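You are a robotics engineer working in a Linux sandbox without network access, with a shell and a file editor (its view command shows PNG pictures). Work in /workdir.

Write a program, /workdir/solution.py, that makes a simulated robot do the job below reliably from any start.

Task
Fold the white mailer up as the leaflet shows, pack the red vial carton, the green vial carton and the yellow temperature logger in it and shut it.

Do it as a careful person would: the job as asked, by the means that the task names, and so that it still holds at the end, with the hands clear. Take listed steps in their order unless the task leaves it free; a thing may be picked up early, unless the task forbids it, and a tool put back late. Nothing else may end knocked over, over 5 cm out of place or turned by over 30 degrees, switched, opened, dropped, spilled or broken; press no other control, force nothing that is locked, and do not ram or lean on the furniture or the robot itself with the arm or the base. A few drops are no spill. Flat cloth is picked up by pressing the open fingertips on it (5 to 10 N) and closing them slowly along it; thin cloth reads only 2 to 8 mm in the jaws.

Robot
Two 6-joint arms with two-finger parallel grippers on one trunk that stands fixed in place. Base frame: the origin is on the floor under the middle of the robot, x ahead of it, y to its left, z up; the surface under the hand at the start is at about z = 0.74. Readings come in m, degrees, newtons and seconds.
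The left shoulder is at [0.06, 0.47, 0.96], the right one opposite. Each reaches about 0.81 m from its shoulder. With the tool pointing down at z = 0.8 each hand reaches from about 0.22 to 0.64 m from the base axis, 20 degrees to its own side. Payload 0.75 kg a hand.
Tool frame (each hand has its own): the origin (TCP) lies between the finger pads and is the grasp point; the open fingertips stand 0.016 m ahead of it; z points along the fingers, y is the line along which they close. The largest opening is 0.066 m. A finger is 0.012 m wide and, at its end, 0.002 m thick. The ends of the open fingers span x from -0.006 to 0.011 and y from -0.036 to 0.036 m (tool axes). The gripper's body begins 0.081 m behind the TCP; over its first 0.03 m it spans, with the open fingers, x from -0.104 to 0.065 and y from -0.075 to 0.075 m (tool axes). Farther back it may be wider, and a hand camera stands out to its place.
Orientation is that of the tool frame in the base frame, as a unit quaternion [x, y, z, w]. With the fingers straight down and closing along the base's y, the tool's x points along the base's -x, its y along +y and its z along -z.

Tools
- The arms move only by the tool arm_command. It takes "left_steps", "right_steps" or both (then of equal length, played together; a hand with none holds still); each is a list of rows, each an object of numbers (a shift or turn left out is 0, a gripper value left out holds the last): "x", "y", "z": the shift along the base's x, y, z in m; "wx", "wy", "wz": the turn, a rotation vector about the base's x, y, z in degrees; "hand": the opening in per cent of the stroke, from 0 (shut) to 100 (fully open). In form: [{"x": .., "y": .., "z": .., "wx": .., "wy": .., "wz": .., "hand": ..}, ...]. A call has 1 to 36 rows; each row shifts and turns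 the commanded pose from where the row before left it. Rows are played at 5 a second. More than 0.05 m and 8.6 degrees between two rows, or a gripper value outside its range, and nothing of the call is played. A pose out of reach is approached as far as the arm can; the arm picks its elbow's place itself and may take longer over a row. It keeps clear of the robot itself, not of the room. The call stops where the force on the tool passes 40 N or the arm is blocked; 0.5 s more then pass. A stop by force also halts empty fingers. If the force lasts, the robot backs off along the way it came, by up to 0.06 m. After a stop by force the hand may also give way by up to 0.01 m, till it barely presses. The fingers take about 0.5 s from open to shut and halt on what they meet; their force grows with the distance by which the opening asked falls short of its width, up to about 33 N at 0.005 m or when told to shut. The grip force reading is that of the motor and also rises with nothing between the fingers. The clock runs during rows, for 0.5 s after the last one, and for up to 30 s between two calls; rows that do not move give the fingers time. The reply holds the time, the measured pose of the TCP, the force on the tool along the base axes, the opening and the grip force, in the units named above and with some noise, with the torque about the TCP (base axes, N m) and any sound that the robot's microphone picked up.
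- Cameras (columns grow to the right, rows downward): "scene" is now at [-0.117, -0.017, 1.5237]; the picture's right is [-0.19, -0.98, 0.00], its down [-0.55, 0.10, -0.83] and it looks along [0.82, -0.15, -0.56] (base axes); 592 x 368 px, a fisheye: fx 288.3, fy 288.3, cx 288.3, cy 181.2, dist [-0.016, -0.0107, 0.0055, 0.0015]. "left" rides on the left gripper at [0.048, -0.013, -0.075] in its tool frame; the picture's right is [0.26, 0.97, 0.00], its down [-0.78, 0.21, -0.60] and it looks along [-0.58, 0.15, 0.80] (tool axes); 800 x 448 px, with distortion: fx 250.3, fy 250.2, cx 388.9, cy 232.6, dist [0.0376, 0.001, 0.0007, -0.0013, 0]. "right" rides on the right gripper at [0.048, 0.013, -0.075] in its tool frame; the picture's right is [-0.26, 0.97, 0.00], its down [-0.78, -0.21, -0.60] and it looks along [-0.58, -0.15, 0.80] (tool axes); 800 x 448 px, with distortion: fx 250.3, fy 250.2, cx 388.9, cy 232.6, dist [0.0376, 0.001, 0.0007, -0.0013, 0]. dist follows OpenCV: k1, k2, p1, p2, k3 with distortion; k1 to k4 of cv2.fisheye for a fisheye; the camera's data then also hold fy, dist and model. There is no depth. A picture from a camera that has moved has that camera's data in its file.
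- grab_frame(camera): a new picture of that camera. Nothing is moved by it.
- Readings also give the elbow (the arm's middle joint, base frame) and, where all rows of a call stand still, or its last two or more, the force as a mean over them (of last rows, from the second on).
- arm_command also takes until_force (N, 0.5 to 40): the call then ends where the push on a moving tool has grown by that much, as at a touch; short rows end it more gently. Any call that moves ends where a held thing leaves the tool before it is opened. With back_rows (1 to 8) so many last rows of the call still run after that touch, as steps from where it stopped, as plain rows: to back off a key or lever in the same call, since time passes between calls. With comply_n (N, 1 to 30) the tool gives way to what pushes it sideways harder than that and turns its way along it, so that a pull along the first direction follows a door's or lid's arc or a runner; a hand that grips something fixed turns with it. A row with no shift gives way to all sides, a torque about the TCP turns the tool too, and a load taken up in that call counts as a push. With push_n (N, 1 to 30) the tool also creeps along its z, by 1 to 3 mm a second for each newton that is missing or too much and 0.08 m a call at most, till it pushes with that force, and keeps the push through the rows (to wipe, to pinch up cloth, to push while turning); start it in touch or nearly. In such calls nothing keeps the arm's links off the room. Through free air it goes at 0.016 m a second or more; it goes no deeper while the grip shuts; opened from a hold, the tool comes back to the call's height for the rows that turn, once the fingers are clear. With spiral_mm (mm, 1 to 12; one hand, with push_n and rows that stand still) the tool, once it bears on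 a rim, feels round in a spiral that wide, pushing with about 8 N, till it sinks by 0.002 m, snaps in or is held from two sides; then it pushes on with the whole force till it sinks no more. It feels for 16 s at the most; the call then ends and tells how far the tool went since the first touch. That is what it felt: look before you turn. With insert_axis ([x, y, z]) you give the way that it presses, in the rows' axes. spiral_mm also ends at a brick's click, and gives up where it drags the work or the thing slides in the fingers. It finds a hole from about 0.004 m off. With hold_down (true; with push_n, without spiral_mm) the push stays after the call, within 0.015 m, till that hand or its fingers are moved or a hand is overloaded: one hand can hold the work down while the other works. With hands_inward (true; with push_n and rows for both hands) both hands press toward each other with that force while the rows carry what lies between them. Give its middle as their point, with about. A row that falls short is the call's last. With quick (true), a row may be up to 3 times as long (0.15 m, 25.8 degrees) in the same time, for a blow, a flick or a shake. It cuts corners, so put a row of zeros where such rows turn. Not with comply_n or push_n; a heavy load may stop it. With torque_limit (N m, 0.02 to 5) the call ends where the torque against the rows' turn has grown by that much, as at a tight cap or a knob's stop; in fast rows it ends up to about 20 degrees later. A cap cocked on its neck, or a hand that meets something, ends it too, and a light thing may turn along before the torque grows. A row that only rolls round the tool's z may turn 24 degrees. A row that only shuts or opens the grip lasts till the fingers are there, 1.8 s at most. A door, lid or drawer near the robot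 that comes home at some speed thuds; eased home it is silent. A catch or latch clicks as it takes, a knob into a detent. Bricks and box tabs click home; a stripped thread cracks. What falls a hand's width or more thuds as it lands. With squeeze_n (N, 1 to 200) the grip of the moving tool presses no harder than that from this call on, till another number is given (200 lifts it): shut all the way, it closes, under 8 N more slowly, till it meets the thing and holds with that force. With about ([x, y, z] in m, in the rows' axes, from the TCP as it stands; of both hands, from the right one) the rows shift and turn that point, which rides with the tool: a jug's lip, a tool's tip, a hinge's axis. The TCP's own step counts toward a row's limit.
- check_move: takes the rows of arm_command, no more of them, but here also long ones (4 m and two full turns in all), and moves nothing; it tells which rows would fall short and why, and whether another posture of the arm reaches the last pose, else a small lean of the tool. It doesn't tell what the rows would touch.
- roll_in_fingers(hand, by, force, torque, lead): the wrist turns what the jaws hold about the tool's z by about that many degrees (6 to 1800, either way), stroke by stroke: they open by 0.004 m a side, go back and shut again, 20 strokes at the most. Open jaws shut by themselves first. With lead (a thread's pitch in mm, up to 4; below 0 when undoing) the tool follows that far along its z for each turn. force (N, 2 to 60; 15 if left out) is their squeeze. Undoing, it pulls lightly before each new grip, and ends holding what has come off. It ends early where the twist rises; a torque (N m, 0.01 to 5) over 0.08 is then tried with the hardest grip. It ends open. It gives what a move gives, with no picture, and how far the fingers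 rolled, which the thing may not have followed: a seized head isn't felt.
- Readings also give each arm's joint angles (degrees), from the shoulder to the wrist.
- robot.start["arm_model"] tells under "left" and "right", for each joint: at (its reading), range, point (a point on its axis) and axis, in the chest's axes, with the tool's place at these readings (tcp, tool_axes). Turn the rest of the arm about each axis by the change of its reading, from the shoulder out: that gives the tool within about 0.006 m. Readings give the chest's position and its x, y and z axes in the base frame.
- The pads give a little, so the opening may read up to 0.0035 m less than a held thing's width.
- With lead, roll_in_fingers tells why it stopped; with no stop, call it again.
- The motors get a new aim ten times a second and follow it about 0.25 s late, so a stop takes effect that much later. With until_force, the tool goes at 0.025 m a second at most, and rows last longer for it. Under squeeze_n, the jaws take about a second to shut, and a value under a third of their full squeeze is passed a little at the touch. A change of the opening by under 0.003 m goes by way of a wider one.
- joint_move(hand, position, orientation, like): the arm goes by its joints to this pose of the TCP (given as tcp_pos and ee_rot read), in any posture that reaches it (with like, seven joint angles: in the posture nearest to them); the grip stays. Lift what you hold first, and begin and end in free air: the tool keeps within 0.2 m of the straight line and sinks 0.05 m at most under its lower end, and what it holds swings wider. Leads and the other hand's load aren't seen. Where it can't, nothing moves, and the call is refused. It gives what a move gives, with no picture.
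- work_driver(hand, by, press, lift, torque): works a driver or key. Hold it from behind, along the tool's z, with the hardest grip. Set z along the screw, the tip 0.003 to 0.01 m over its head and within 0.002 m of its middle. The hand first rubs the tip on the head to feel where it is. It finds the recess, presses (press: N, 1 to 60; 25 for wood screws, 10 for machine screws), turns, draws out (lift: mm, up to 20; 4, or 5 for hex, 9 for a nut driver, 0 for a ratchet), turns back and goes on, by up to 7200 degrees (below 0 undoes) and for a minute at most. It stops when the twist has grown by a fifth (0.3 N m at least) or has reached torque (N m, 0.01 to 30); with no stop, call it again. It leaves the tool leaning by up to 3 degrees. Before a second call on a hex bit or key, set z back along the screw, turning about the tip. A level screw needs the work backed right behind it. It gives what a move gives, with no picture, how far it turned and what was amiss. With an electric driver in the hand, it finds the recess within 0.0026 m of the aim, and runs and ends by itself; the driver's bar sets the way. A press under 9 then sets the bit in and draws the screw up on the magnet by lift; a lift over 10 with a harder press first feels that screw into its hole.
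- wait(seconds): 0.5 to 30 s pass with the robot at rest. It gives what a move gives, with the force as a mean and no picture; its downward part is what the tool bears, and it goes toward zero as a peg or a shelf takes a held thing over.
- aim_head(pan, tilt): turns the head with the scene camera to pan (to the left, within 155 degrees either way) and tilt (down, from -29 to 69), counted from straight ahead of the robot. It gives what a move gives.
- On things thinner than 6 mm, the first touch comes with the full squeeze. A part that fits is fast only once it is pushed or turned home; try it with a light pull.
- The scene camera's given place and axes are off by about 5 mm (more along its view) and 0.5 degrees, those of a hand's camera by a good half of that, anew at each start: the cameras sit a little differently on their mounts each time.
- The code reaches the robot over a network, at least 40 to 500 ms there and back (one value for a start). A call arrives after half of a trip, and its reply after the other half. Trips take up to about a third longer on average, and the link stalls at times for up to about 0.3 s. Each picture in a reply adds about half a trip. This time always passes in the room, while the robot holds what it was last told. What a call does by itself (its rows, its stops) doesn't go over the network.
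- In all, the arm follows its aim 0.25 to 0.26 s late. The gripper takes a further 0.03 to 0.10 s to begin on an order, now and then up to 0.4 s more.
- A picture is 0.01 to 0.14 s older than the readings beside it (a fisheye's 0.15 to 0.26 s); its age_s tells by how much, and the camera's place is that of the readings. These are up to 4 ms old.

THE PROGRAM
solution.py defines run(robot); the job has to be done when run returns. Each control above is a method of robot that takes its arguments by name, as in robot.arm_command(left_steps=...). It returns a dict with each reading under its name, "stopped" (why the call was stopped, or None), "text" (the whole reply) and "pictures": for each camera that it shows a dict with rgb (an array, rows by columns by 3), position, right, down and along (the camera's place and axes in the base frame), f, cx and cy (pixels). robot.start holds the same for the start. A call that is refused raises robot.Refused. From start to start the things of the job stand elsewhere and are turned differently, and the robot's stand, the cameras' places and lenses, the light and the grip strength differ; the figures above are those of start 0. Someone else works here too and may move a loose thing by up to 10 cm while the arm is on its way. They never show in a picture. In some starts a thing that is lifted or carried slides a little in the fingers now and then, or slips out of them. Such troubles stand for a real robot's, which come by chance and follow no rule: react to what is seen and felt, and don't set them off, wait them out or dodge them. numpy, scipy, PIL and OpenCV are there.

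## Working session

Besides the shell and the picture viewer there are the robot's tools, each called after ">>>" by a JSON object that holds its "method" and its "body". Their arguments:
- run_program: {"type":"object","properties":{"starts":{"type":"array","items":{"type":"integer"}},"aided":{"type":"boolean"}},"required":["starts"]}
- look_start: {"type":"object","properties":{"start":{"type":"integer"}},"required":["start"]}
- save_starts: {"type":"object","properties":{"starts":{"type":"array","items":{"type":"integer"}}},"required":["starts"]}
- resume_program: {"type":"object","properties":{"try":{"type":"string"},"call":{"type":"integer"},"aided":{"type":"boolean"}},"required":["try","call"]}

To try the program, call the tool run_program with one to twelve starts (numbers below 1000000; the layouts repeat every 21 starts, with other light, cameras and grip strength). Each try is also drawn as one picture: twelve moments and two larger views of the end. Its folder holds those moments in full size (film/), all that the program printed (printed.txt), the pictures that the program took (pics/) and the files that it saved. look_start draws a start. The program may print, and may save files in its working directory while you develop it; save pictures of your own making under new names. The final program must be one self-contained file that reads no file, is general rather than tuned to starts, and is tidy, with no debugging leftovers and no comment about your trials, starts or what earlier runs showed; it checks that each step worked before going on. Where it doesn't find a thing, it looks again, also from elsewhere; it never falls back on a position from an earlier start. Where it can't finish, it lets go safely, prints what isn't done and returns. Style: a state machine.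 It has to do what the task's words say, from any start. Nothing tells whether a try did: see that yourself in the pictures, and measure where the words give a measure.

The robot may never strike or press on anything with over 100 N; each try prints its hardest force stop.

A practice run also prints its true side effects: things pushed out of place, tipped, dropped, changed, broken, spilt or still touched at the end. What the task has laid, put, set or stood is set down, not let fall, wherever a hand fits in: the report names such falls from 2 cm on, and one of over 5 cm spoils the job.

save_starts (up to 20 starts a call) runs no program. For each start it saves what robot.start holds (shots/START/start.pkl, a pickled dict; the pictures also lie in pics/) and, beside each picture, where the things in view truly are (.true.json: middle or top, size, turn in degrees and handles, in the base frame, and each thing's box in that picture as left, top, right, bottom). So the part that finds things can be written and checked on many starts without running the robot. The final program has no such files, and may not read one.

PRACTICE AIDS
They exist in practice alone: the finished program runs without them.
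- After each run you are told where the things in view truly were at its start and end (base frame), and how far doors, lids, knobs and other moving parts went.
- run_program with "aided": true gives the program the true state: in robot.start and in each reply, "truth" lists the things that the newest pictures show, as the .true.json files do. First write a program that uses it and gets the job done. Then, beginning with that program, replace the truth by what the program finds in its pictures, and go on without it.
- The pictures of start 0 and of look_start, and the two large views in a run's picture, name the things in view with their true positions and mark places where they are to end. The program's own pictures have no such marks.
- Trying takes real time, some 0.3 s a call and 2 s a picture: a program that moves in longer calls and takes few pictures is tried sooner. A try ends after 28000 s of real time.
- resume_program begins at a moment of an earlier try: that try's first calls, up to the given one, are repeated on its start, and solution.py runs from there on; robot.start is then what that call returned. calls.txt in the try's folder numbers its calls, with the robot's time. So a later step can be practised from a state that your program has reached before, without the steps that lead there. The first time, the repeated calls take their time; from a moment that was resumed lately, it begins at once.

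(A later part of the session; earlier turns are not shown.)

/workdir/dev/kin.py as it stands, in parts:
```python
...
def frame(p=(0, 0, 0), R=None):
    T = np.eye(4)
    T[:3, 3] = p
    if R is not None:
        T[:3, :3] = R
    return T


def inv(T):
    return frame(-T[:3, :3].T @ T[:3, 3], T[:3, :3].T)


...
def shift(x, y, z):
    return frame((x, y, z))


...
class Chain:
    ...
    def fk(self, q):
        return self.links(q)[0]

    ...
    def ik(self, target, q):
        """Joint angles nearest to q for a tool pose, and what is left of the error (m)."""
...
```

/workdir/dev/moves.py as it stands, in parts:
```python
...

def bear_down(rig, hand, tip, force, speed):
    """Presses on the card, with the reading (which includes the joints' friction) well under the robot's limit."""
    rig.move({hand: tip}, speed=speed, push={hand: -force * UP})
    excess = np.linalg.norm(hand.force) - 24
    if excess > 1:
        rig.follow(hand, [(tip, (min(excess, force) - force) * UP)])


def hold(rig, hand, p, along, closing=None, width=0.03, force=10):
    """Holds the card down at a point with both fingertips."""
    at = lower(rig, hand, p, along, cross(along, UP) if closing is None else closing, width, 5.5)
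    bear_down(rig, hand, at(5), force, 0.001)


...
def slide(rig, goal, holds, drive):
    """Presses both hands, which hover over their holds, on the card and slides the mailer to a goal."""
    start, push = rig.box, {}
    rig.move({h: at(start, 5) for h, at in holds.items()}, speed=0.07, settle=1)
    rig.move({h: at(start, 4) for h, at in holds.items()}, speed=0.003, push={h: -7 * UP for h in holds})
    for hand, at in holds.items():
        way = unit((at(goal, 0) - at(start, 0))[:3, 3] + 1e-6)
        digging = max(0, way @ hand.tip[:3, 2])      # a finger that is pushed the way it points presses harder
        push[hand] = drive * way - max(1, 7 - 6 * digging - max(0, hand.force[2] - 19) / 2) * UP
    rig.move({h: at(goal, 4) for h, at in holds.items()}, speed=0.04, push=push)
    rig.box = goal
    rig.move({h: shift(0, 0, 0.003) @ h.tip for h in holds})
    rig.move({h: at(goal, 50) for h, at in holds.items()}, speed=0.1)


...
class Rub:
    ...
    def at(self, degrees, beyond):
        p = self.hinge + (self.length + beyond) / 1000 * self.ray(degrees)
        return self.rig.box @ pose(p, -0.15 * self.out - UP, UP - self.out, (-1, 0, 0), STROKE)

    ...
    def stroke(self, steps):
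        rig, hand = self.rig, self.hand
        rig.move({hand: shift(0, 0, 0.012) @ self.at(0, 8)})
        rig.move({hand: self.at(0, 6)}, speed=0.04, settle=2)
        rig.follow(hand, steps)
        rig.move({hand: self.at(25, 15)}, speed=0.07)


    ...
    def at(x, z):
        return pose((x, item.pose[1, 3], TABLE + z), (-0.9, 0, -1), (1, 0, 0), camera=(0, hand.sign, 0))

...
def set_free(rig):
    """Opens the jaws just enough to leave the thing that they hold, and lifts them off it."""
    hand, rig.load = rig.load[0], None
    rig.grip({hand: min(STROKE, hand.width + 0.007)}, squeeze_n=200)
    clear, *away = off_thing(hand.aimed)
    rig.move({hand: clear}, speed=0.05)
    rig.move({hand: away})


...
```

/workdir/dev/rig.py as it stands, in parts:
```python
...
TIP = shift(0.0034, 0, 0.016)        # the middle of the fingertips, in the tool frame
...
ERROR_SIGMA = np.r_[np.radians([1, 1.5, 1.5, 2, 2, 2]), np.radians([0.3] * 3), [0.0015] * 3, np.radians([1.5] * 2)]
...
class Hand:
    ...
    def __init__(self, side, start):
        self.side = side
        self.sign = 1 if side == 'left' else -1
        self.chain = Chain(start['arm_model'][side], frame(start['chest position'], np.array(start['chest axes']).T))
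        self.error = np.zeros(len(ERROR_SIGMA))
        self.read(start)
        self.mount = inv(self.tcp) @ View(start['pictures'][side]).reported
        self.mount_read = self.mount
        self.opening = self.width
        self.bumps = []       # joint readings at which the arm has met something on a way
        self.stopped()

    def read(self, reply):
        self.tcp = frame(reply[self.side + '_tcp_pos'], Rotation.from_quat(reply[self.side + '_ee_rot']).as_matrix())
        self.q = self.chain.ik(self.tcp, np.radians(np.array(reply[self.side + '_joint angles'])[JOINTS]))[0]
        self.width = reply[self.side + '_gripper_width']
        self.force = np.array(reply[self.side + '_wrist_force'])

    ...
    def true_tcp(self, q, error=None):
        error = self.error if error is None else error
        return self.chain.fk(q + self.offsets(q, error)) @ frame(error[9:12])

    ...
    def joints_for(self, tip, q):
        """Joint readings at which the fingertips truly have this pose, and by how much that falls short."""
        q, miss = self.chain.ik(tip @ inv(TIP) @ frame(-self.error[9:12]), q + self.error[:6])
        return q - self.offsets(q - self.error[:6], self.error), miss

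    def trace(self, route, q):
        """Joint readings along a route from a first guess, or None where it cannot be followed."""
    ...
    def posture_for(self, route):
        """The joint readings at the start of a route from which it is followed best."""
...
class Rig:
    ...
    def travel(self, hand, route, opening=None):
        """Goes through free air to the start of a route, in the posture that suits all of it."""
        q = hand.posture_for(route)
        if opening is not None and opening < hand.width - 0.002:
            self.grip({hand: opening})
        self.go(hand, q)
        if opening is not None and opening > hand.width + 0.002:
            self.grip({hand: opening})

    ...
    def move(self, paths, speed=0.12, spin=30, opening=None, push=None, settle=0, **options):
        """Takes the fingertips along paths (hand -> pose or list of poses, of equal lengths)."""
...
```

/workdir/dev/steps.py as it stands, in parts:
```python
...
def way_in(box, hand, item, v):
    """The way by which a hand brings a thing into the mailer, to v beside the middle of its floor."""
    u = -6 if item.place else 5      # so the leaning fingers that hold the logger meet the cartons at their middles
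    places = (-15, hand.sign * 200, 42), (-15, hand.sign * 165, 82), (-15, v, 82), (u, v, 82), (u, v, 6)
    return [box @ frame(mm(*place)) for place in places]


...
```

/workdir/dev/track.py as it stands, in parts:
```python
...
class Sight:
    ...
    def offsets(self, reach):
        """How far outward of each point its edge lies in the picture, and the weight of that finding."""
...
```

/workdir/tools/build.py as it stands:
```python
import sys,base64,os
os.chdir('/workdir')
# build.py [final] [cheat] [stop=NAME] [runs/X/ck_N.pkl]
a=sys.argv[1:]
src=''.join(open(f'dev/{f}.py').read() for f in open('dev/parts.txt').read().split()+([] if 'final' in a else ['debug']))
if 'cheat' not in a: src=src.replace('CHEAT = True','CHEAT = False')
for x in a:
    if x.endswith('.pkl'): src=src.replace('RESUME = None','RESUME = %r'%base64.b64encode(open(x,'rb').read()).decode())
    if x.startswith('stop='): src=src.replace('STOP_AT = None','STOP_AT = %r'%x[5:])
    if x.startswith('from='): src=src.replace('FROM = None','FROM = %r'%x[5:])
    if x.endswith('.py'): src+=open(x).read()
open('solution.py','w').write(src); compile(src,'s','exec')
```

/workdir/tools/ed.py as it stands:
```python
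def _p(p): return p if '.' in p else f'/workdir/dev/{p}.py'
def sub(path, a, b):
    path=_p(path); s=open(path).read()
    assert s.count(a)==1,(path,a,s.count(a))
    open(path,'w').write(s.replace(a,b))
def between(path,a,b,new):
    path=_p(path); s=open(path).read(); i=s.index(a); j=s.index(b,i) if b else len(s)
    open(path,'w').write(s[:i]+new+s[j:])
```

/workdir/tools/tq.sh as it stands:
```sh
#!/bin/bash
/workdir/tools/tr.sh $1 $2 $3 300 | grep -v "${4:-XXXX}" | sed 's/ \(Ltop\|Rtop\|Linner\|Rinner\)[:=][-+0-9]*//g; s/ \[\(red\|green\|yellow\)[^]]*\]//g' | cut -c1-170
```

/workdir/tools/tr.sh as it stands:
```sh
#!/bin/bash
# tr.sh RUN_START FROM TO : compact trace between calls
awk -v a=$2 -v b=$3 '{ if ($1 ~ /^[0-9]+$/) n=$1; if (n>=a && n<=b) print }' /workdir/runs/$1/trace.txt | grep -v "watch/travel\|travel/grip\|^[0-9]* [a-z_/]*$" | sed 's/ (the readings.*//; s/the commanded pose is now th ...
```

```bash
cd /workdir && for s in 33 36 41 42 43 44 45 46 47 52; do tail -1 runs/097_start$s/printed.txt | tr ' ' '\n' | grep "top\|inner\|outer\|front\|back\|lid\|tuck" | sort | tr '\n' ' '; echo $s; done; for s in 52 43; do awk '/^== set sides/{p=1} /^== right wing/{p=0} p' runs/097_start$s/trace.txt | grep "slide" | cut -c1-200; done
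```

```text
Linner=86 Louter=90 Ltop=93 Rinner=86 Router=90 Rtop=93 back=91 front=89 lid=64 tuck=105 33
Linner=86 Louter=90 Ltop=93 Rinner=89 Router=90 Rtop=90 back=91 front=89 lid=91 tuck=88 36
Linner=86 Louter=90 Ltop=93 Rinner=91 Router=90 Rtop=88 back=91 front=90 lid=92 tuck=88 41
Linner=86 Louter=90 Ltop=93 Rinner=93 Router=90 Rtop=86 back=89 front=91 lid=93 tuck=87 42
Linner=86 Louter=90 Ltop=94 Rinner=91 Router=90 Rtop=89 back=91 front=90 lid=92 tuck=88 43
Linner=86 Louter=90 Ltop=94 Rinner=86 Router=90 Rtop=93 back=90 front=89 lid=92 tuck=87 44
Linner=86 Louter=90 Ltop=94 Rinner=92 Router=90 Rtop=88 back=88 front=89 lid=95 tuck=85 45
Linner=86 Louter=90 Ltop=93 Rinner=88 Router=90 Rtop=91 back=91 front=90 lid=92 tuck=88 46
Linner=86 Louter=90 Ltop=94 Rinner=86 Router=90 Rtop=93 back=91 front=89 lid=91 tuck=88 47
Linner=86 Louter=90 Ltop=93 Rinner=96 Router=90 Rtop=83 back=91 front=89 lid=91 tuck=88 52
533 bring/slide L -23,76,69 off -1,-0,-1 F -8,7,7 w25.2 R -22,-77,69 off -0,-1,-1 F -8,-4,6 w25.6
534 slide/settle L -22,76,69 off -0,-0,-1 F -9,6,6 w25.2 R -22,-76,68 off -0,0,-2 F -2,-2,-6 w25.6
535 bring/slide L -22,76,69 off -0,-0,0 F -4,2,16 w25.3 R -22,-75,68 off -0,1,-1 F 2,-0,14 w25.6 Rinner=99
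536 bring/slide L -48,102,69 off -1,-0,0 F 10,-10,2 w24.5 R -45,-48,68 off -4,1,-1 F -6,-6,9 w25.7 [white 356,-9,1,-91,0] Linner=98 Rtop=83 Rinner=96
537 bring/slide L -24,75,69 off -0,-1,-3 F 1,1,-7 w25.4 R -27,-74,68 off -1,0,-3 F 1,-1,-8 w25.6
538 bring/slide L -20,77,111 off 2,1,-4 F 9,-6,-8 w25.4 R -23,-75,112 off -1,1,-3 F 8,5,-9 w25.6
514 bring/slide L -22,76,70 off -0,0,-0 F -8,6,7 w25.6 R -21,-76,70 off 1,0,0 F -6,-4,6 w24.5
515 bring/slide L -22,76,70 off -0,0,1 F -4,2,16 w25.6 R -21,-75,69 off 1,1,0 F -4,-3,17 w24.5 Rtop=84 Rinner=96 Linner=99
516 bring/slide L -54,99,69 off -3,-0,-0 F 10,-9,5 w25.1 R -43,-51,69 off -3,1,-0 F -4,-4,10 w24.7 [white 360,-10,2,-90,0] Rtop=90 Rinner=90
517 bring/slide L -26,76,69 off -0,-0,-3 F -0,1,-7 w25.3 R -25,-74,69 off 0,0,-3 F 0,-1,-8 w24.8
518 bring/slide L -22,77,110 off 0,1,-5 F 7,-6,-9 w25.3 R -22,-77,112 off 0,-1,-3 F 6,5,-8 w24.8
```

```bash
cd /workdir && tools/tq.sh 097_start41 19 31 "watch" | head -20; tools/tq.sh 097_start44 25 31 "watch" | head; tools/tq.sh 097_start44 295 353 "watch\|travel\|back_off" | head -50; tools/tq.sh 097_start46 275 287 "watch\|travel\|back_off" | head -20
```

```text
== back wall @19 t26
21 bring/travel L 49,78,44 off -99,-96,-96 F -6,10,4 w0.0
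23 bring/travel R -53,-71,48 off 51,125,-92 F -5,-6,5 w0.1
  #0 q0.90 box 276,-87,34 moved -0,-1,-0  ERR -2,3,0.0 
27 bring/slide L 49,70,5 off 1,-0,-0 F -6,9,7 w0.0 R -48,-72,5 off 0,-2,0 F -8,-6,10 w0.1
28 slide/settle L 49,69,4 off 1,-1,-1 F -5,10,8 w0.0 R -46,-71,5 off 2,-1,0 F -7,-6,8 w0.1
29 bring/slide L 49,69,4 off 1,-2,-0 F -3,5,14 w0.0 R -45,-71,5 off 2,-1,1 F -5,-9,21 w0.1
<30> bring/slide stopped in row 4 (right hand): the force on the tool passed its limit at 40 N
30 bring/slide L 56,65,5 off -98,40,1 F 9,-8,0 w0.0 R -41,-67,8 off -29,-58,4 F 4,2,2 w0.1 [white 282,-86,2,-57,0]
!! stopped in row 4 (right hand): the force on the tool passed its limit at 40 N
== back wall @30 t37
31 back_off/resume R -41,-68,8 off -0,-0,-0 F 2,3,1 w0.1
27 bring/slide L -45,71,8 off 2,0,3 F -6,9,12 w0.0 R 48,-73,6 off 1,-2,1 F -6,-7,8 w0.1 [white 327,-28,1,-123,0]
28 slide/settle L -44,71,8 off 3,-0,3 F -4,4,11 w0.0 R 48,-70,6 off 1,1,1 F -8,-7,8 w0.1
29 bring/slide L -44,71,8 off 3,0,4 F -4,6,21 w0.0 R 48,-70,5 off 1,1,1 F -3,-2,16 w0.1
<30> bring/slide stopped in row 4 (right hand): the force on the tool passed its limit at 40 N
30 bring/slide L -50,60,8 off 15,26,4 F -5,1,2 w0.0 R 56,-67,5 off -22,-9,1 F 4,1,1 w0.1 [white 329,-30,1,-120,0]
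!! stopped in row 4 (right hand): the force on the tool passed its limit at 40 N
== back wall @30 t36
31 back_off/resume L -49,61,8 off 1,1,-0 F 2,-0,1 w0.0
  #21 q0.96 box 358,-42,-6 moved 2,1,1 lid=-45 ERR 5,-1,-0.4
== front wall @298 t362
301 hold/lower L -35,287,201 off -0,1,0 F 5,-1,-3 w65.7 R -83,-34,5 off -1,1,-0 F -2,-6,4 w29.9
302 lower/settle R -83,-34,5 off -1,1,-0 F -6,-6,5 w30.0
  #22 q0.95 box 358,-42,-6 moved 0,-0,0  ERR 5,-1,-0.2 
307 raise_wall/rub_ear L -85,114,16 off -1,0,-1 F -5,9,4 w65.7
308 raise_wall/rub_ear L -85,113,8 off -1,1,3 F -6,14,14 w65.8
309 rub_ear/settle L -84,113,8 off -0,0,3 F -5,12,22 w65.8
310 rub_ear/settle L -84,113,8 off -0,0,3 F -9,16,26 w65.8
<311> raise_wall/rub_ear stopped in row 6 (right hand): the force on the tool passed its limit at 40 N
311 raise_wall/rub_ear L -83,107,9 off 1,28,-28 F 3,-4,1 w65.7 R -81,-35,5 off 1,-1,-0 F -3,-6,4 w30.0 [white 354,-42,2,-96,0]
!! stopped in row 6 (right hand): the force on the tool passed its limit at 40 N
== front wall @311 t378
  #23 q0.96 box 359,-44,-6 moved 1,-2,0 front=1 back=85 lid=-44 tuck=1 Lfe=3 Lbe=-38 Louter=3 Lwing=5 Rfe=2 Rbe=-38 Router=2 Rwing=2 ERR 5,-1,-0.3 
328 hold/lower R -83,-34,5 off -1,1,-0 F -6,-8,8 w29.8
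329 lower/settle R -81,-34,5 off 1,1,-0 F 3,6,-2 w30.1 [white 356,-42,1,-96,0]
330 hold/bear_down R -81,-34,5 off 1,1,-0 F 4,9,12 w30.0
  #24 q0.95 box 361,-43,-6 moved 2,1,0  ERR 5,-1,-0.2 
334 raise_wall/rub_ear L -86,114,17 off -2,-1,-0 F -5,9,4 w65.7
335 raise_wall/rub_ear L -85,112,8 off -1,-0,2 F -6,14,15 w65.8
336 rub_ear/settle L -85,112,8 off -1,-0,2 F -1,4,22 w65.8
337 rub_ear/settle R -83,-35,5 off 1,1,-0 F 4,6,11 w29.6
338 raise_wall/rub_ear L -82,96,28 off 2,16,-10 F -5,23,5 w65.8 R -82,-41,4 off 2,-5,-1 F 2,-4,18 w30.2 [white 357,-50,1,-96,0] Lfe=27 back=83
339 raise_wall/rub_ear L -85,115,31 off -1,-1,-2 F 6,-11,-6 w65.7 R -82,-40,4 off 2,-5,-1 F 1,-5,18 w30.2 Lfe=7
340 raise_wall/rub_ear L -84,114,21 off -0,-0,3 F -2,3,3 w65.7 R -82,-40,4 off 2,-5,-1 F 0,-4,18 w30.2
341 raise_wall/rub_ear L -84,113,8 off -0,0,3 F -5,11,11 w65.8
342 rub_ear/settle R -82,-41,4 off 2,-5,-1 F 1,-3,17 w30.2
344 raise_wall/rub_ear L -85,83,31 off -1,3,-7 F -4,9,0 w65.8 R -82,-41,4 off 2,-5,-1 F 2,-4,18 w30.5 Lfe=48
345 raise_wall/rub_ear L -84,116,28 off 0,0,-5 F 7,-9,-5 w65.7 Lfe=21
346 raise_wall/rub_ear L -84,129,90 off -0,3,-6 F 0,0,-6 w65.7
  #25 q0.95 box 363,-51,-6 moved 2,-7,-0 Lfe=21 ERR 6,-0,-0.6 
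350 raise_wall/pinch_ear L -87,128,28 off 1,1,-0 F -4,8,7 w65.5
351 pinch_ear/settle L -87,126,29 off 1,-1,0 F -6,9,10 w65.5
<352> raise_wall/pinch_ear stopped in row 4 (left hand): the force on the tool passed its limit at 40 N
352 raise_wall/pinch_ear L -84,120,29 off 4,23,-7 F -1,-0,0 w65.6 R -84,-34,5 off 2,-5,-0 F -1,-1,4 w30.3
!! stopped in row 4 (left hand): the force on the tool passed its limit at 40 N
== front wall @352 t433
277 hold/lower R -83,-32,7 off -1,3,2 F -1,-3,7 w30.2
278 lower/settle R -83,-32,7 off -1,3,1 F 0,1,6 w29.8
279 hold/bear_down L -37,285,201 off -1,0,-0 F 5,-1,-3 w66.3
  #20 q0.96 box 357,-37,-7 moved 0,0,0  ERR -1,3,0.5 
283 raise_wall/rub_ear L -85,116,17 off -1,2,-1 F -5,7,3 w66.3
284 raise_wall/rub_ear L -85,113,6 off -1,1,0 F -7,12,10 w66.3 R -83,-33,7 off -1,2,2 F -3,2,22 w29.8
285 rub_ear/settle L -84,113,6 off -0,0,0 F -6,12,11 w66.3
<286> raise_wall/rub_ear stopped in row 8 (right hand): the force on the tool passed its limit at 40 N
286 raise_wall/rub_ear L -83,102,18 off 1,23,-19 F 3,-4,0 w66.3 R -81,-37,7 off 2,-2,2 F -2,-7,4 w30.0 [white 359,-45,2,-97,0] back=86 Lfe=10
!! stopped in row 8 (right hand): the force on the tool passed its limit at 40 N
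== front wall @286 t343
```

```bash
cd /workdir && cat > /tmp/a.py <<'E'
import glob,re,collections
S=collections.defaultdict(list)
for r in sorted(glob.glob('/workdir/runs/097_start*')+glob.glob('/workdir/runs/089_start*')):
    st='';prev=None
    L=open(r+'/trace.txt').read().split('\n')
    for a,b in zip(L,L[1:]):
        if a.startswith('=='): st=a[3:].split(' @')[0]
        m=re.match(r'\d+ (\w+)/settle',b); m0=re.match(r'\d+ (\S+) ',a)
        if m and m0 and 'settle' not in m0[1]:
            for h,oz,fz in re.findall(r' ([LR]) \S+ off \S+,(\S+) F \S+,(\S+) w',a):
                if int(fz)>9: S[st,m[1],h].append(f'{oz}/{fz}')
                else: S[st,m[1],h].append('.')
for k,v in S.items():
    if any(x!='.' for x in v): print(k,len(v),' '.join(x for x in v if x!='.'))
E
python3 /tmp/a.py
```

```text
('back wall', 'slide', 'L') 43 0/10 0/10 1/10 0/10 1/10 3/12 3/13 3/13 3/11 -0/10 1/10 1/10 1/10 1/12
('back wall', 'slide', 'R') 43 -1/12 -1/10 1/10 0/10 1/10 0/10 1/10 1/11 1/10 -0/10
('back wall', 'lower', 'R') 42 0/13 3/11 1/10 1/10 2/17 2/16 2/16 1/10 0/11 2/12 1/10 2/17 2/14 2/10 1/13 -0/12
('back wall', 'rub_ear', 'L') 48 3/12 3/14 1/10 1/11 2/12 2/11 1/12 1/10 2/11 2/11 3/12 3/13 -2/11 0/10 0/11 2/13 2/13 6/16 5/15 1/10 1/10 4/11 4/13 4/16 4/16
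('back wall', 'rub_ear', 'R') 10 -1/22 0/20 2/23 -3/21 -0/10 1/19 1/22 -3/10 2/21 -2/14
('back wall', 'pinch_ear', 'L') 24 -1/10 -3/10 -1/11 -1/12 -1/10
('lid back', 'slide', 'L') 21 1/10 2/13 -1/10
('lid back', 'slide', 'R') 21 1/10 -0/12 1/11 0/11
('lid back', 'lower', 'R') 22 3/11 2/11 1/10 2/12
('front wall', 'lower', 'R') 40 2/13 0/11 -1/10 2/11 3/15 1/14 0/10 2/13 3/14 3/13 2/14 2/11
('front wall', 'rub_ear', 'L') 48 -0/12 -0/10 1/10 -0/10 -0/10 0/11 0/10 1/14 1/12 0/12 -0/10 3/14 2/15 3/11 0/10 -0/10
('front wall', 'pinch_ear', 'L') 23 -0/17
('left ears', 'slide', 'L') 20 1/10 3/11
('left ears', 'slide', 'R') 20 -1/10 1/10 0/10 1/10 1/10 1/10
('right side', 'rub_side', 'R') 30 -0/10 1/11 1/12 0/10 1/12 1/14
('left side', 'rub_side', 'L') 26 -0/10 1/11 -1/12 2/13 0/10 3/16 1/14
('left side', 'lift_side', 'R') 1 -1/27
('set sides', 'slide', 'L') 19 3/12 5/11
('set sides', 'slide', 'R') 19 1/10
('right wing', 'lower', 'L') 26 2/10 2/11 0/12 2/11 2/10
('left wing', 'lower', 'R') 22 0/13 4/17 2/10 -1/10 0/10
('shut', 'hold_ridge', 'L') 20 0/10
('shut', 'slide', 'L') 7 24/26 29/29
('shut', 'slide', 'R') 7 2/10 5/12
('back wall', 'pinch_ear', 'R') 3 -2/12 0/22 0/16
('shut', 'catch_tuck', 'L') 3 -5/15 1/20 3/21
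('front wall', 'rub_ear', 'R') 12 -1/10 2/25 -1/10 -1/14 1/24 1/24 -1/24 -2/14 0/22 -1/22 2/22
('right wing', 'fold_tuck', 'L') 1 -0/24
('logger', 'slide', 'R') 1 -0/10
('right side', 'rub_side', 'L') 1 2/24
('right side', 'lift_side', 'L') 1 -2/26
('lid back', 'bend_lid_back', 'R') 5 -1/16 -4/15 -3/13 -0/25 -3/21
('left side', 'rub_side', 'R') 3 -1/24 -2/23 -0/23
('front wall', 'pinch_ear', 'R') 2 0/23
('right wing', 'lead_tuck', 'L') 1 2/25
```

```bash
cd /workdir && tools/tq.sh 097_start45 425 462 "watch\|travel\|back_off" | head -40;  tools/tq.sh 097_start45 525 545 "watch\|travel\|back_off" | head -20; tools/tq.sh 097_start45 650 665 "watch\|travel\|back_off" | head -20
```

```text
425 lock_side/rub_side L -2,42,5 off -2,1,0 F 2,-2,23 w39.6 R -1,-151,94 off -1,0,-2 F -0,-1,-7 w66.3
426 lock_side/rub_side R -1,-191,67 off -1,2,-0 F 5,4,1 w66.3
  #33 q0.95 box 374,-41,-0 moved 0,1,-0 Router=1 ERR 5,5,0.4 
430 lock_side/rub_side R -2,-200,18 off -2,-0,1 F 0,0,5 w66.3
431 lock_side/rub_side R -1,-197,6 off -1,1,1 F -7,-6,4 w66.3
432 rub_side/settle R 1,-197,5 off 1,1,-0 F -0,1,4 w66.3
433 rub_side/settle R -0,-198,5 off -0,-1,-0 F -10,-4,3 w66.3
434 lock_side/rub_side L -3,40,5 off -2,1,0 F 0,2,22 w39.6 R 0,-151,93 off 0,-0,-3 F -0,-1,-7 w66.3
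435 lock_side/rub_side R -0,-193,65 off -0,-0,-2 F 6,5,-1 w66.3
  #34 q0.95 box 375,-41,-0 moved 0,0,-0 Router=0 ERR 5,5,0.4 
439 lock_side/rub_side L -3,40,5 off -2,1,0 F -1,2,21 w39.6 R -0,-199,19 off -0,0,1 F 2,0,4 w66.3
440 lock_side/rub_side R 0,-197,6 off 0,1,0 F -4,-4,5 w66.3
441 lock_side/rub_side L -3,40,5 off -2,1,0 F -1,3,23 w39.6 R -2,-150,95 off -2,1,-1 F -1,1,-7 w66.3
442 lock_side/rub_side L -3,40,5 off -2,1,0 F -2,3,22 w39.7 R 1,-191,68 off 1,2,1 F 5,4,1 w66.3
  #35 q0.94 box 375,-41,-0 moved 0,-0,-0 Router=-0 ERR 6,5,0.4 
446 lock_side/rub_side R -1,-201,16 off -1,-2,-1 F 0,-1,3 w66.3
447 lock_side/rub_side R -1,-197,4 off -1,0,-1 F -7,-5,5 w66.3
448 rub_side/settle R 1,-197,5 off 1,1,-1 F 4,2,-7 w66.3
449 rub_side/settle R -1,-198,5 off -1,-0,-0 F 9,5,-7 w66.3
450 lock_side/rub_side L -3,40,5 off -2,1,0 F -2,3,22 w39.7 R -2,-150,94 off -2,1,-2 F -0,1,-8 w66.3
451 lock_side/rub_side R 1,-192,67 off 1,1,-1 F 6,5,-1 w66.3
  #36 q0.95 box 375,-41,-0 moved 0,0,-0 Router=0 ERR 5,5,0.3 
455 lock_side/rub_side R 1,-200,18 off 1,-1,1 F 3,1,4 w66.3
456 lock_side/rub_side R 1,-197,6 off 1,0,0 F -6,-5,5 w66.3
457 rub_side/settle R -1,-197,5 off -1,0,-1 F 3,-0,3 w66.3
458 lock_side/rub_side L -2,40,5 off -1,2,0 F -2,3,21 w39.7 R -1,-150,95 off -1,1,-1 F -1,-2,-8 w66.3
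459 lock_side/rub_side R 1,-193,67 off 1,0,-0 F 6,4,0 w66.3
  #37 q0.94 box 375,-41,-0 moved 0,0,0 Router=-0 ERR 5,5,0.5 front:+4
!! the right side flap does not come off the table
== right side @461 t664
530 stand_inside/lower L -5,289,200 off -1,1,1 F 5,-1,-3 w66.0 R -1,-25,17 off -1,0,-3 F 2,2,4 w40.1
531 lower/settle R -3,-27,15 off -3,-2,-5 F 4,4,-6 w40.1
532 take_hold/stand_inside R -4,-26,6 off -4,-1,-4 F -3,-3,4 w40.1
533 stand_inside/bear_down R -4,-28,1 off -4,-3,-4 F -1,-2,23 w40.1
  #44 q0.96 box 374,-38,-1 moved -1,2,-0  ERR 6,7,0.6 lid:-5
538 lock_side/rub_side L -1,200,15 off -1,0,-2 F -8,7,4 w66.0
539 lock_side/rub_side L -1,198,4 off -1,1,-2 F -8,8,6 w66.0
540 rub_side/settle L 0,197,5 off 0,-0,-0 F -3,2,-5 w65.9
<541> lock_side/rub_side stopped in row 6 (right hand): the force on the tool passed its limit at 40 N
541 lock_side/rub_side L -1,189,8 off -1,38,-88 F 3,-2,3 w65.8 R -3,-29,1 off -3,-3,-4 F 1,1,3 w40.1 Louter=2
!! stopped in row 6 (right hand): the force on the tool passed its limit at 40 N
== left side @541 t783
650 lead_tuck/grip R 133,-57,149 off -1,1,-3 F 0,0,0 w30.0
651 crease_lid/lead_tuck L -11,10,6 off 2,-3,1 F 2,-4,22 w22.1 R 131,-106,158 off -1,0,-8 F 12,5,-6 w30.0
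  #54 q0.93 box 366,-18,-0 moved -0,0,-0 tuck=59 lid=-51 ERR 5,3,0.7
658 fold_wing/wrap R 107,-123,84 off -2,-1,-7 F -2,-1,-6 w0.1
659 fold_wing/wrap L -11,10,5 off 1,-2,0 F 1,-2,22 w21.9 R 100,-60,98 off -0,-2,-4 F -11,-3,5 w0.1 lid=-20 Rwing=3
660 fold_wing/wrap L -13,9,5 off -0,-2,0 F -1,-1,22 w21.9 R 89,-159,107 off -1,1,-8 F 12,3,-8 w55.3 [white 359,-22,1,-92,0] back=85
  #55 q0.89 box 364,-18,-1 moved -2,0,-1 Rwing=10 lid=-31 ERR 5,4,0.4 lid:-13 back:+5
!! the right wing panel stands at 10 degrees
== right wing @664 t971
```

```bash
cd /workdir && cp -r dev old/dev97 && python3 - <<'E'
exec(open('/workdir/tools/ed.py').read())
sub('rig','''        self.error = np.zeros(len(ERROR_SIGMA))
''','''        self.error = np.zeros(len(ERROR_SIGMA))
        self.trim = 0.0       # by how much the hand was felt to be lower than the errors tell, about where it is now
''')
sub('rig','''        return self.chain.fk(q + self.offsets(q, error)) @ frame(error[9:12])''','''        return shift(0, 0, -self.trim) @ self.chain.fk(q + self.offsets(q, error)) @ frame(error[9:12])''')
sub('rig','''        q, miss = self.chain.ik(tip @ inv(TIP) @ frame(-self.error[9:12]), q + self.error[:6])''','''        q, miss = self.chain.ik(shift(0, 0, self.trim) @ tip @ inv(TIP) @ frame(-self.error[9:12]), q + self.error[:6])''')
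sub('rig','''        q = hand.posture_for(route)
        if opening is not None and opening < hand.width''','''        if np.hypot(*(route[0] - hand.tip)[:2, 3]) > 0.07:
            hand.trim = 0.0
        q = hand.posture_for(route)
        if opening is not None and opening < hand.width''')
sub('moves','''def bear_down(''','''def touch_down(rig, tips):
    """Lowers fingertips (hand -> pose) till they touch, and trims the hands' heights so that they just do at these poses."""
    going = list(tips)
    for depth in (0, 0.003, 0.006):
        rig.move({hand: shift(0, 0, -depth) @ tips[hand] for hand in going}, speed=0.025)
        going = [hand for hand in going if (hand.tip - hand.aimed)[2, 3] < 0.0025 and hand.force[2] < 13]
        if not going:
            break
    for hand, tip in tips.items():
        hand.trim = np.clip(hand.trim + (hand.tip - tip)[2, 3] - 0.001, -0.006, 0.006)


def bear_down(''')
sub('moves','''width, 5.5)
    bear_down''','''width, 13)
    touch_down(rig, {hand: at(5.5)})
    bear_down''')
sub('moves','''    rig.move({h: at(start, 5) for h, at in holds.items()}, speed=0.07, settle=1)
''','''    rig.move({h: at(start, 13) for h, at in holds.items()}, speed=0.07, settle=1)
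    touch_down(rig, {h: at(start, 5) for h, at in holds.items()})
''')
sub('moves','''        rig.move({hand: shift(0, 0, 0.012) @ self.at(0, 8)})
        rig.move({hand: self.at(0, 6)}, speed=0.04, settle=2)
''','''        rig.move({hand: shift(0, 0, 0.01) @ self.at(0, 7)}, settle=1)
        touch_down(rig, {hand: self.at(0, 7)})
''')
sub('steps','''(u, v, 82), (u, v, 6)''','''(u, v, 82), (u, v, z)''')
sub('steps','''    u = -6 if item.place else 5      # so the leaning fingers that hold the logger meet the cartons at their middles
''','''    u, z = (-6, 6) if item.place else (5, 14)      # the fingers that hold the logger keep their thick parts off the cartons
''')
sub('moves','''hand.width + 0.007)}, squeeze_n=200)''','''hand.width + 0.0055)}, squeeze_n=200)''')
E
grep -n "trim" dev/*.py | head -20; grep -n "true_tcp\|joints_for" dev/calib.py dev/track.py; sed -n '/^def survey/,/^def raise_wall/p' dev/steps.py | head -8
```

```text
dev/moves.py:15:    """Lowers fingertips (hand -> pose) till they touch, and trims the hands' heights so that they just do at these poses."""
dev/moves.py:23:        hand.trim = np.clip(hand.trim + (hand.tip - tip)[2, 3] - 0.001, -0.006, 0.006)
dev/rig.py:61:        self.trim = 0.0       # by how much the hand was felt to be lower than the errors tell, about where it is now
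dev/rig.py:83:        return shift(0, 0, -self.trim) @ self.chain.fk(q + self.offsets(q, error)) @ frame(error[9:12])
dev/rig.py:109:        q, miss = self.chain.ik(shift(0, 0, self.trim) @ tip @ inv(TIP) @ frame(-self.error[9:12]), q + self.error[:6])
dev/rig.py:318:            hand.trim = 0.0
def survey(rig):
    """Finds the blank and the leaflet, and calibrates the arms and the cameras on the blank."""
    hands, rig.box, rig.head = list(rig.hands.values()), None, np.eye(4)
    for hand in hands:
        hand.error, hand.mount = 0 * hand.error, hand.mount_read
        rig.jump(hand, hand.joints_for(aim((0.33, hand.sign * 0.36, 1.02), -UP, (0, 1, 0)), hand.q)[0])
    rig.grip({hand: STROKE for hand in hands})
    box, scene = find_mailer(rig)
```

```bash
cd /workdir && echo "Hand.trim = 0.0" >> dev/debug.py
python3 tools/build.py && timeout 200 python3 tools/dry.py 6,7,16 && python3 tools/build.py "stop=left ears" runs/097_start44/ck_19.pkl
```

```text
6 20s 649 r>0.26,0.31,0 g>0.53,0.31,0
7 23s 668 r>0.26,0.31,0 g>0.53,0.31,0 y>0.28,-0.40,90
16 26s 663 r>0.26,0.31,0 g>0.53,0.31,0 y>0.28,-0.40,90
('item', 'back wall', 'bring/slide', 'l') -5 @7
('item', 'back wall', 'draw_out/descend', 'r') -9 @16
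('item', 'back wall', 'make_ready/draw_out', 'r') -7 @6
('item', 'back wall', 'slide/touch_down', 'l') -4 @7
```

>>> {"method": "resume_program", "body": {"try": "097_start44", "call": 19, "aided": true}}

```text
start 44: the program ran to its end; ended at 429 s after 330 calls; force stops 0; side effects: none; picture: runs/101_start44/film.png
truly, at the start (base frame, m): white mailer middle [0.325, -0.025, 0.741], turned -123.0 degrees; red vial carton middle [0.332, 0.299, 0.756], turned -112.0 degrees; white mailer inside top [0.328, -0.027, 0.743], turned -123.0 degrees; green vial carton middle [0.528, 0.233, 0.756], turned -91.0 degrees; yellow temperature logger middle [0.394, -0.39, 0.749], turned -57.0 degrees; white mailer left inner wall middle [0.43, 0.138, 0.741], turned to 0.0 degrees (shut 90.0, open 0.0); white mailer left wall top middle [0.412, 0.109, 0.741], turned to 0.0 degrees (shut 90.0, open 0.0); white mailer left outer wall middle [0.393, 0.08, 0.741], turned to -0.0 degrees (shut 90.0, open 0.0); white mailer left front ear middle [0.316, 0.116, 0.741], turned to -0.0 degrees (shut 90.0, open 0.0); white mailer left back ear middle [0.457, 0.025, 0.741], turned to 0.0 degrees (shut 90.0, open 0.0); white mailer right back ear middle [0.334, -0.166, 0.741], turned to 0.0 degrees (shut 90.0, open 0.0); white mailer back wall middle [0.397, -0.072, 0.741], turned to -0.0 degrees (shut 90.0, open 0.0); white mailer right outer wall middle [0.257, -0.13, 0.741], turned to -0.0 degrees (shut 90.0, open 0.0); white mailer right wall top middle [0.238, -0.159, 0.741], turned to 0.0 degrees (shut 90.0, open 0.0); white mailer right lid wing middle [0.41, -0.206, 0.741], turned to 0.0 degrees (shut 90.0, open 0.0); white mailer lid middle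 [0.467, -0.117, 0.741], turned to -0.0 degrees (shut 90.0, open 0.0)
truly, at the end (base frame, m): white mailer middle [0.364, -0.049, 0.741], turned -92.0 degrees; red vial carton middle [0.271, 0.324, 0.756], turned -89.0 degrees; white mailer inside top [0.368, -0.05, 0.743], turned -92.0 degrees; green vial carton middle [0.537, 0.314, 0.756], turned -180.0 degrees; yellow temperature logger middle [0.39, -0.463, 0.749], turned 0.0 degrees; white mailer right inner wall middle [0.358, -0.244, 0.742], turned to 0.2 degrees (shut 90.0, open 0.0); white mailer left inner wall middle [0.371, 0.145, 0.742], turned to -0.0 degrees (shut 90.0, open 0.0); white mailer right lid wing middle [0.464, -0.158, 0.838], turned to 0.1 degrees (shut 90.0, open 0.0); white mailer right wall top middle [0.359, -0.209, 0.742], turned to -0.1 degrees (shut 90.0, open 0.0); white mailer left wall top middle [0.37, 0.11, 0.742], turned to 0.4 degrees (shut 90.0, open 0.0); white mailer left lid wing middle [0.47, 0.052, 0.839], turned to 3.7 degrees (shut 90.0, open 0.0); white mailer right front ear middle [0.295, -0.156, 0.773], turned to -38.7 degrees (shut 90.0, open 0.0); white mailer right outer wall middle [0.36, -0.174, 0.742], turned to 0.0 degrees (shut 90.0, open 0.0); white mailer right back ear middle [0.432, -0.161, 0.77], turned to -35.4 degrees (shut 90.0, open 0.0); white mailer left front ear middle [0.302, 0.061, 0.773], turned to -38.7 degrees (shut 90.0, open 0.0); white mailer left outer wall middle [0.369, 0.075, 0.742], turned to 0.0 degrees (shut 90.0, open 0.0)
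truly, parts that move: white mailer left inner wall turns from 90 (shut) to 0 (open) degrees: 0 at the start, -0.1 to 0 on the way, -0 at the end; white mailer left wall top turns from 90 (shut) to 0 (open) degrees: 0 at the start, -0.1 to 0.7 on the way, 0.4 at the end; white mailer left outer wall turns from 90 (shut) to 0 (open) degrees: -0 at the start, -0.1 to 1.5 on the way, 0 at the end; white mailer left front ear turns from 90 (shut) to 0 (open) degrees: -0 at the start, -78.3 to 49.7 on the way, -38.7 at the end; white mailer left back ear turns from 90 (shut) to 0 (open) degrees: 0 at the start, -74.8 to 52.6 on the way, -35.4 at the end; white mailer right back ear turns from 90 (shut) to 0 (open) degrees: 0 at the start, -74.8 to 0.3 on the way, -35.4 at the end; white mailer back wall turns from 90 (shut) to 0 (open) degrees: -0 at the start, -0 to 162.1 on the way, 82.4 at the end; white mailer right outer wall turns from 90 (shut) to 0 (open) degrees: -0 at the start, -2.8 to 0.6 on the way, 0 at the end
END left ears 349 Linner=-0 Ltop=0 Louter=0 Lfe=-39 Lbe=-35 Rbe=-35 back=82 Router=0 Rtop=-0 Rwing=0 lid=-43 Rinner=0 front=95 tuck=-1 Lwing=4 Rfe=-39 cpu 17
```

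```bash
cd /workdir; grep "touch_down\|bear_down\|rub_ear \|bring/slide\|pinch_ear" runs/101_start44/trace.txt | sed 's/ \[\(red\|green\|yellow\|white\)[^]]*\]//g' | cut -c1-150 | awk 'NR<=16 || NR>60' | head -70
```

```text
27 bring/slide L -48,72,10 off -1,2,-3 F -5,7,6 w0.2 R 46,-73,13 off -1,-3,0 F -7,-4,6 w0.0
29 slide/touch_down L -43,68,8 off 4,-3,3 F -6,9,11 w0.2 R 47,-71,6 off 0,0,1 F -5,-3,4 w0.0
30 slide/touch_down R 47,-69,5 off 0,1,3 F -8,-9,13 w0.0
31 bring/slide L -43,68,6 off 4,-3,2 F 3,-6,8 w0.2 R 47,-70,6 off 0,1,2 F 4,5,1 w0.0
32 bring/slide L -61,36,6 off 3,2,2 F 10,-3,4 w0.2 R 76,-58,6 off -2,0,2 F -16,-4,21 w0.0
33 bring/slide L -44,73,6 off -0,1,-2 F 2,-4,-7 w0.2 R 44,-69,7 off -1,1,-2 F 3,2,-6 w0.0
34 bring/slide L -50,73,45 off -3,2,-5 F 3,-6,-8 w0.2 R 46,-73,46 off -1,-2,-4 F 8,7,-8 w0.0
49 bring/slide L -33,77,11 off -1,-1,-2 F -6,6,5 w0.1 R 33,-80,12 off 1,-2,-1 F -6,-6,5 w0.1
51 slide/touch_down L -30,77,8 off 2,-2,3 F -8,9,10 w0.1 R 33,-78,6 off 0,1,1 F -8,-7,9 w0.1
52 slide/touch_down R 33,-76,5 off 1,3,3 F -11,-10,16 w0.1
53 bring/slide L -30,77,6 off 3,-2,2 F 5,-8,7 w0.1 R 33,-77,6 off 1,2,2 F 1,4,3 w0.1
54 bring/slide L -58,63,6 off -1,0,2 F 12,-4,5 w0.1 R 42,-75,6 off 1,2,2 F -11,-3,20 w0.1
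55 bring/slide L -37,78,6 off -4,-1,-3 F 6,-8,-6 w0.1 R 35,-77,7 off 0,0,-2 F 1,0,-6 w0.1
56 bring/slide L -37,79,44 off -5,1,-6 F 2,-4,-6 w0.1 R 33,-79,48 off 0,-1,-2 F 6,6,-8 w0.1
71 bring/slide L -24,81,12 off 0,-0,-1 F -6,6,5 w0.2 R 25,-82,12 off 0,-1,-1 F -6,-6,6 w0.1
73 slide/touch_down L -22,81,8 off 2,-1,3 F -6,8,10 w0.2 R 25,-80,6 off 1,1,1 F -5,-3,7 w0.1
299 rub_ear/touch_down L -83,111,8 off 1,-3,3 F -3,8,12 w65.9
300 raise_wall/rub_ear L -84,85,31 off 0,6,-6 F -4,10,2 w65.9 R -78,-40,7 off 4,-4,2 F 3,1,11 w30.7 Lfe=44 back=83
301 raise_wall/rub_ear L -84,116,28 off -0,1,-4 F 6,-10,-6 w65.8 Lfe=18
302 raise_wall/rub_ear L -85,114,13 off -1,0,-3 F -4,7,3 w65.8
304 rub_ear/touch_down L -83,111,6 off 1,-3,1 F -2,4,5 w65.7
305 rub_ear/touch_down
306 raise_wall/rub_ear L -87,81,34 off -3,1,-4 F -7,11,2 w66.2 Lfe=50
307 raise_wall/rub_ear L -85,117,28 off -1,1,-4 F 6,-10,-6 w66.1 Lfe=23
308 raise_wall/rub_ear L -86,129,91 off -2,3,-4 F 1,-2,-7 w66.1
311 pinch_ear/travel L -93,168,92 off -9,34,-4 F 7,-6,-6 w66.1
312 raise_wall/pinch_ear L -88,127,30 off 0,-0,1 F -4,6,5 w66.1
313 raise_wall/pinch_ear L -88,98,32 off 0,1,-4 F -0,1,-8 w66.1
314 raise_wall/pinch_ear L -102,94,14 off 1,-0,-0 F 2,-0,4 w27.5 Lfe=30
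315 raise_wall/pinch_ear L -103,97,8 off 0,0,-1 F 0,-3,4 w5.5 Lfe=34
322 hold/touch_down L -102,95,9 off 0,-1,0 F 1,-2,6 w1.8 R 12,-149,8 off 2,1,3 F -11,-7,15 w29.7
323 hold/bear_down L -102,95,9 off 0,-1,0 F 0,-4,5 w1.8 R 12,-149,6 off 2,1,1 F 8,9,7 w29.7 Rtop=0
```

```bash
cd /workdir && python3 tools/build.py
```

```text
(no output)
```

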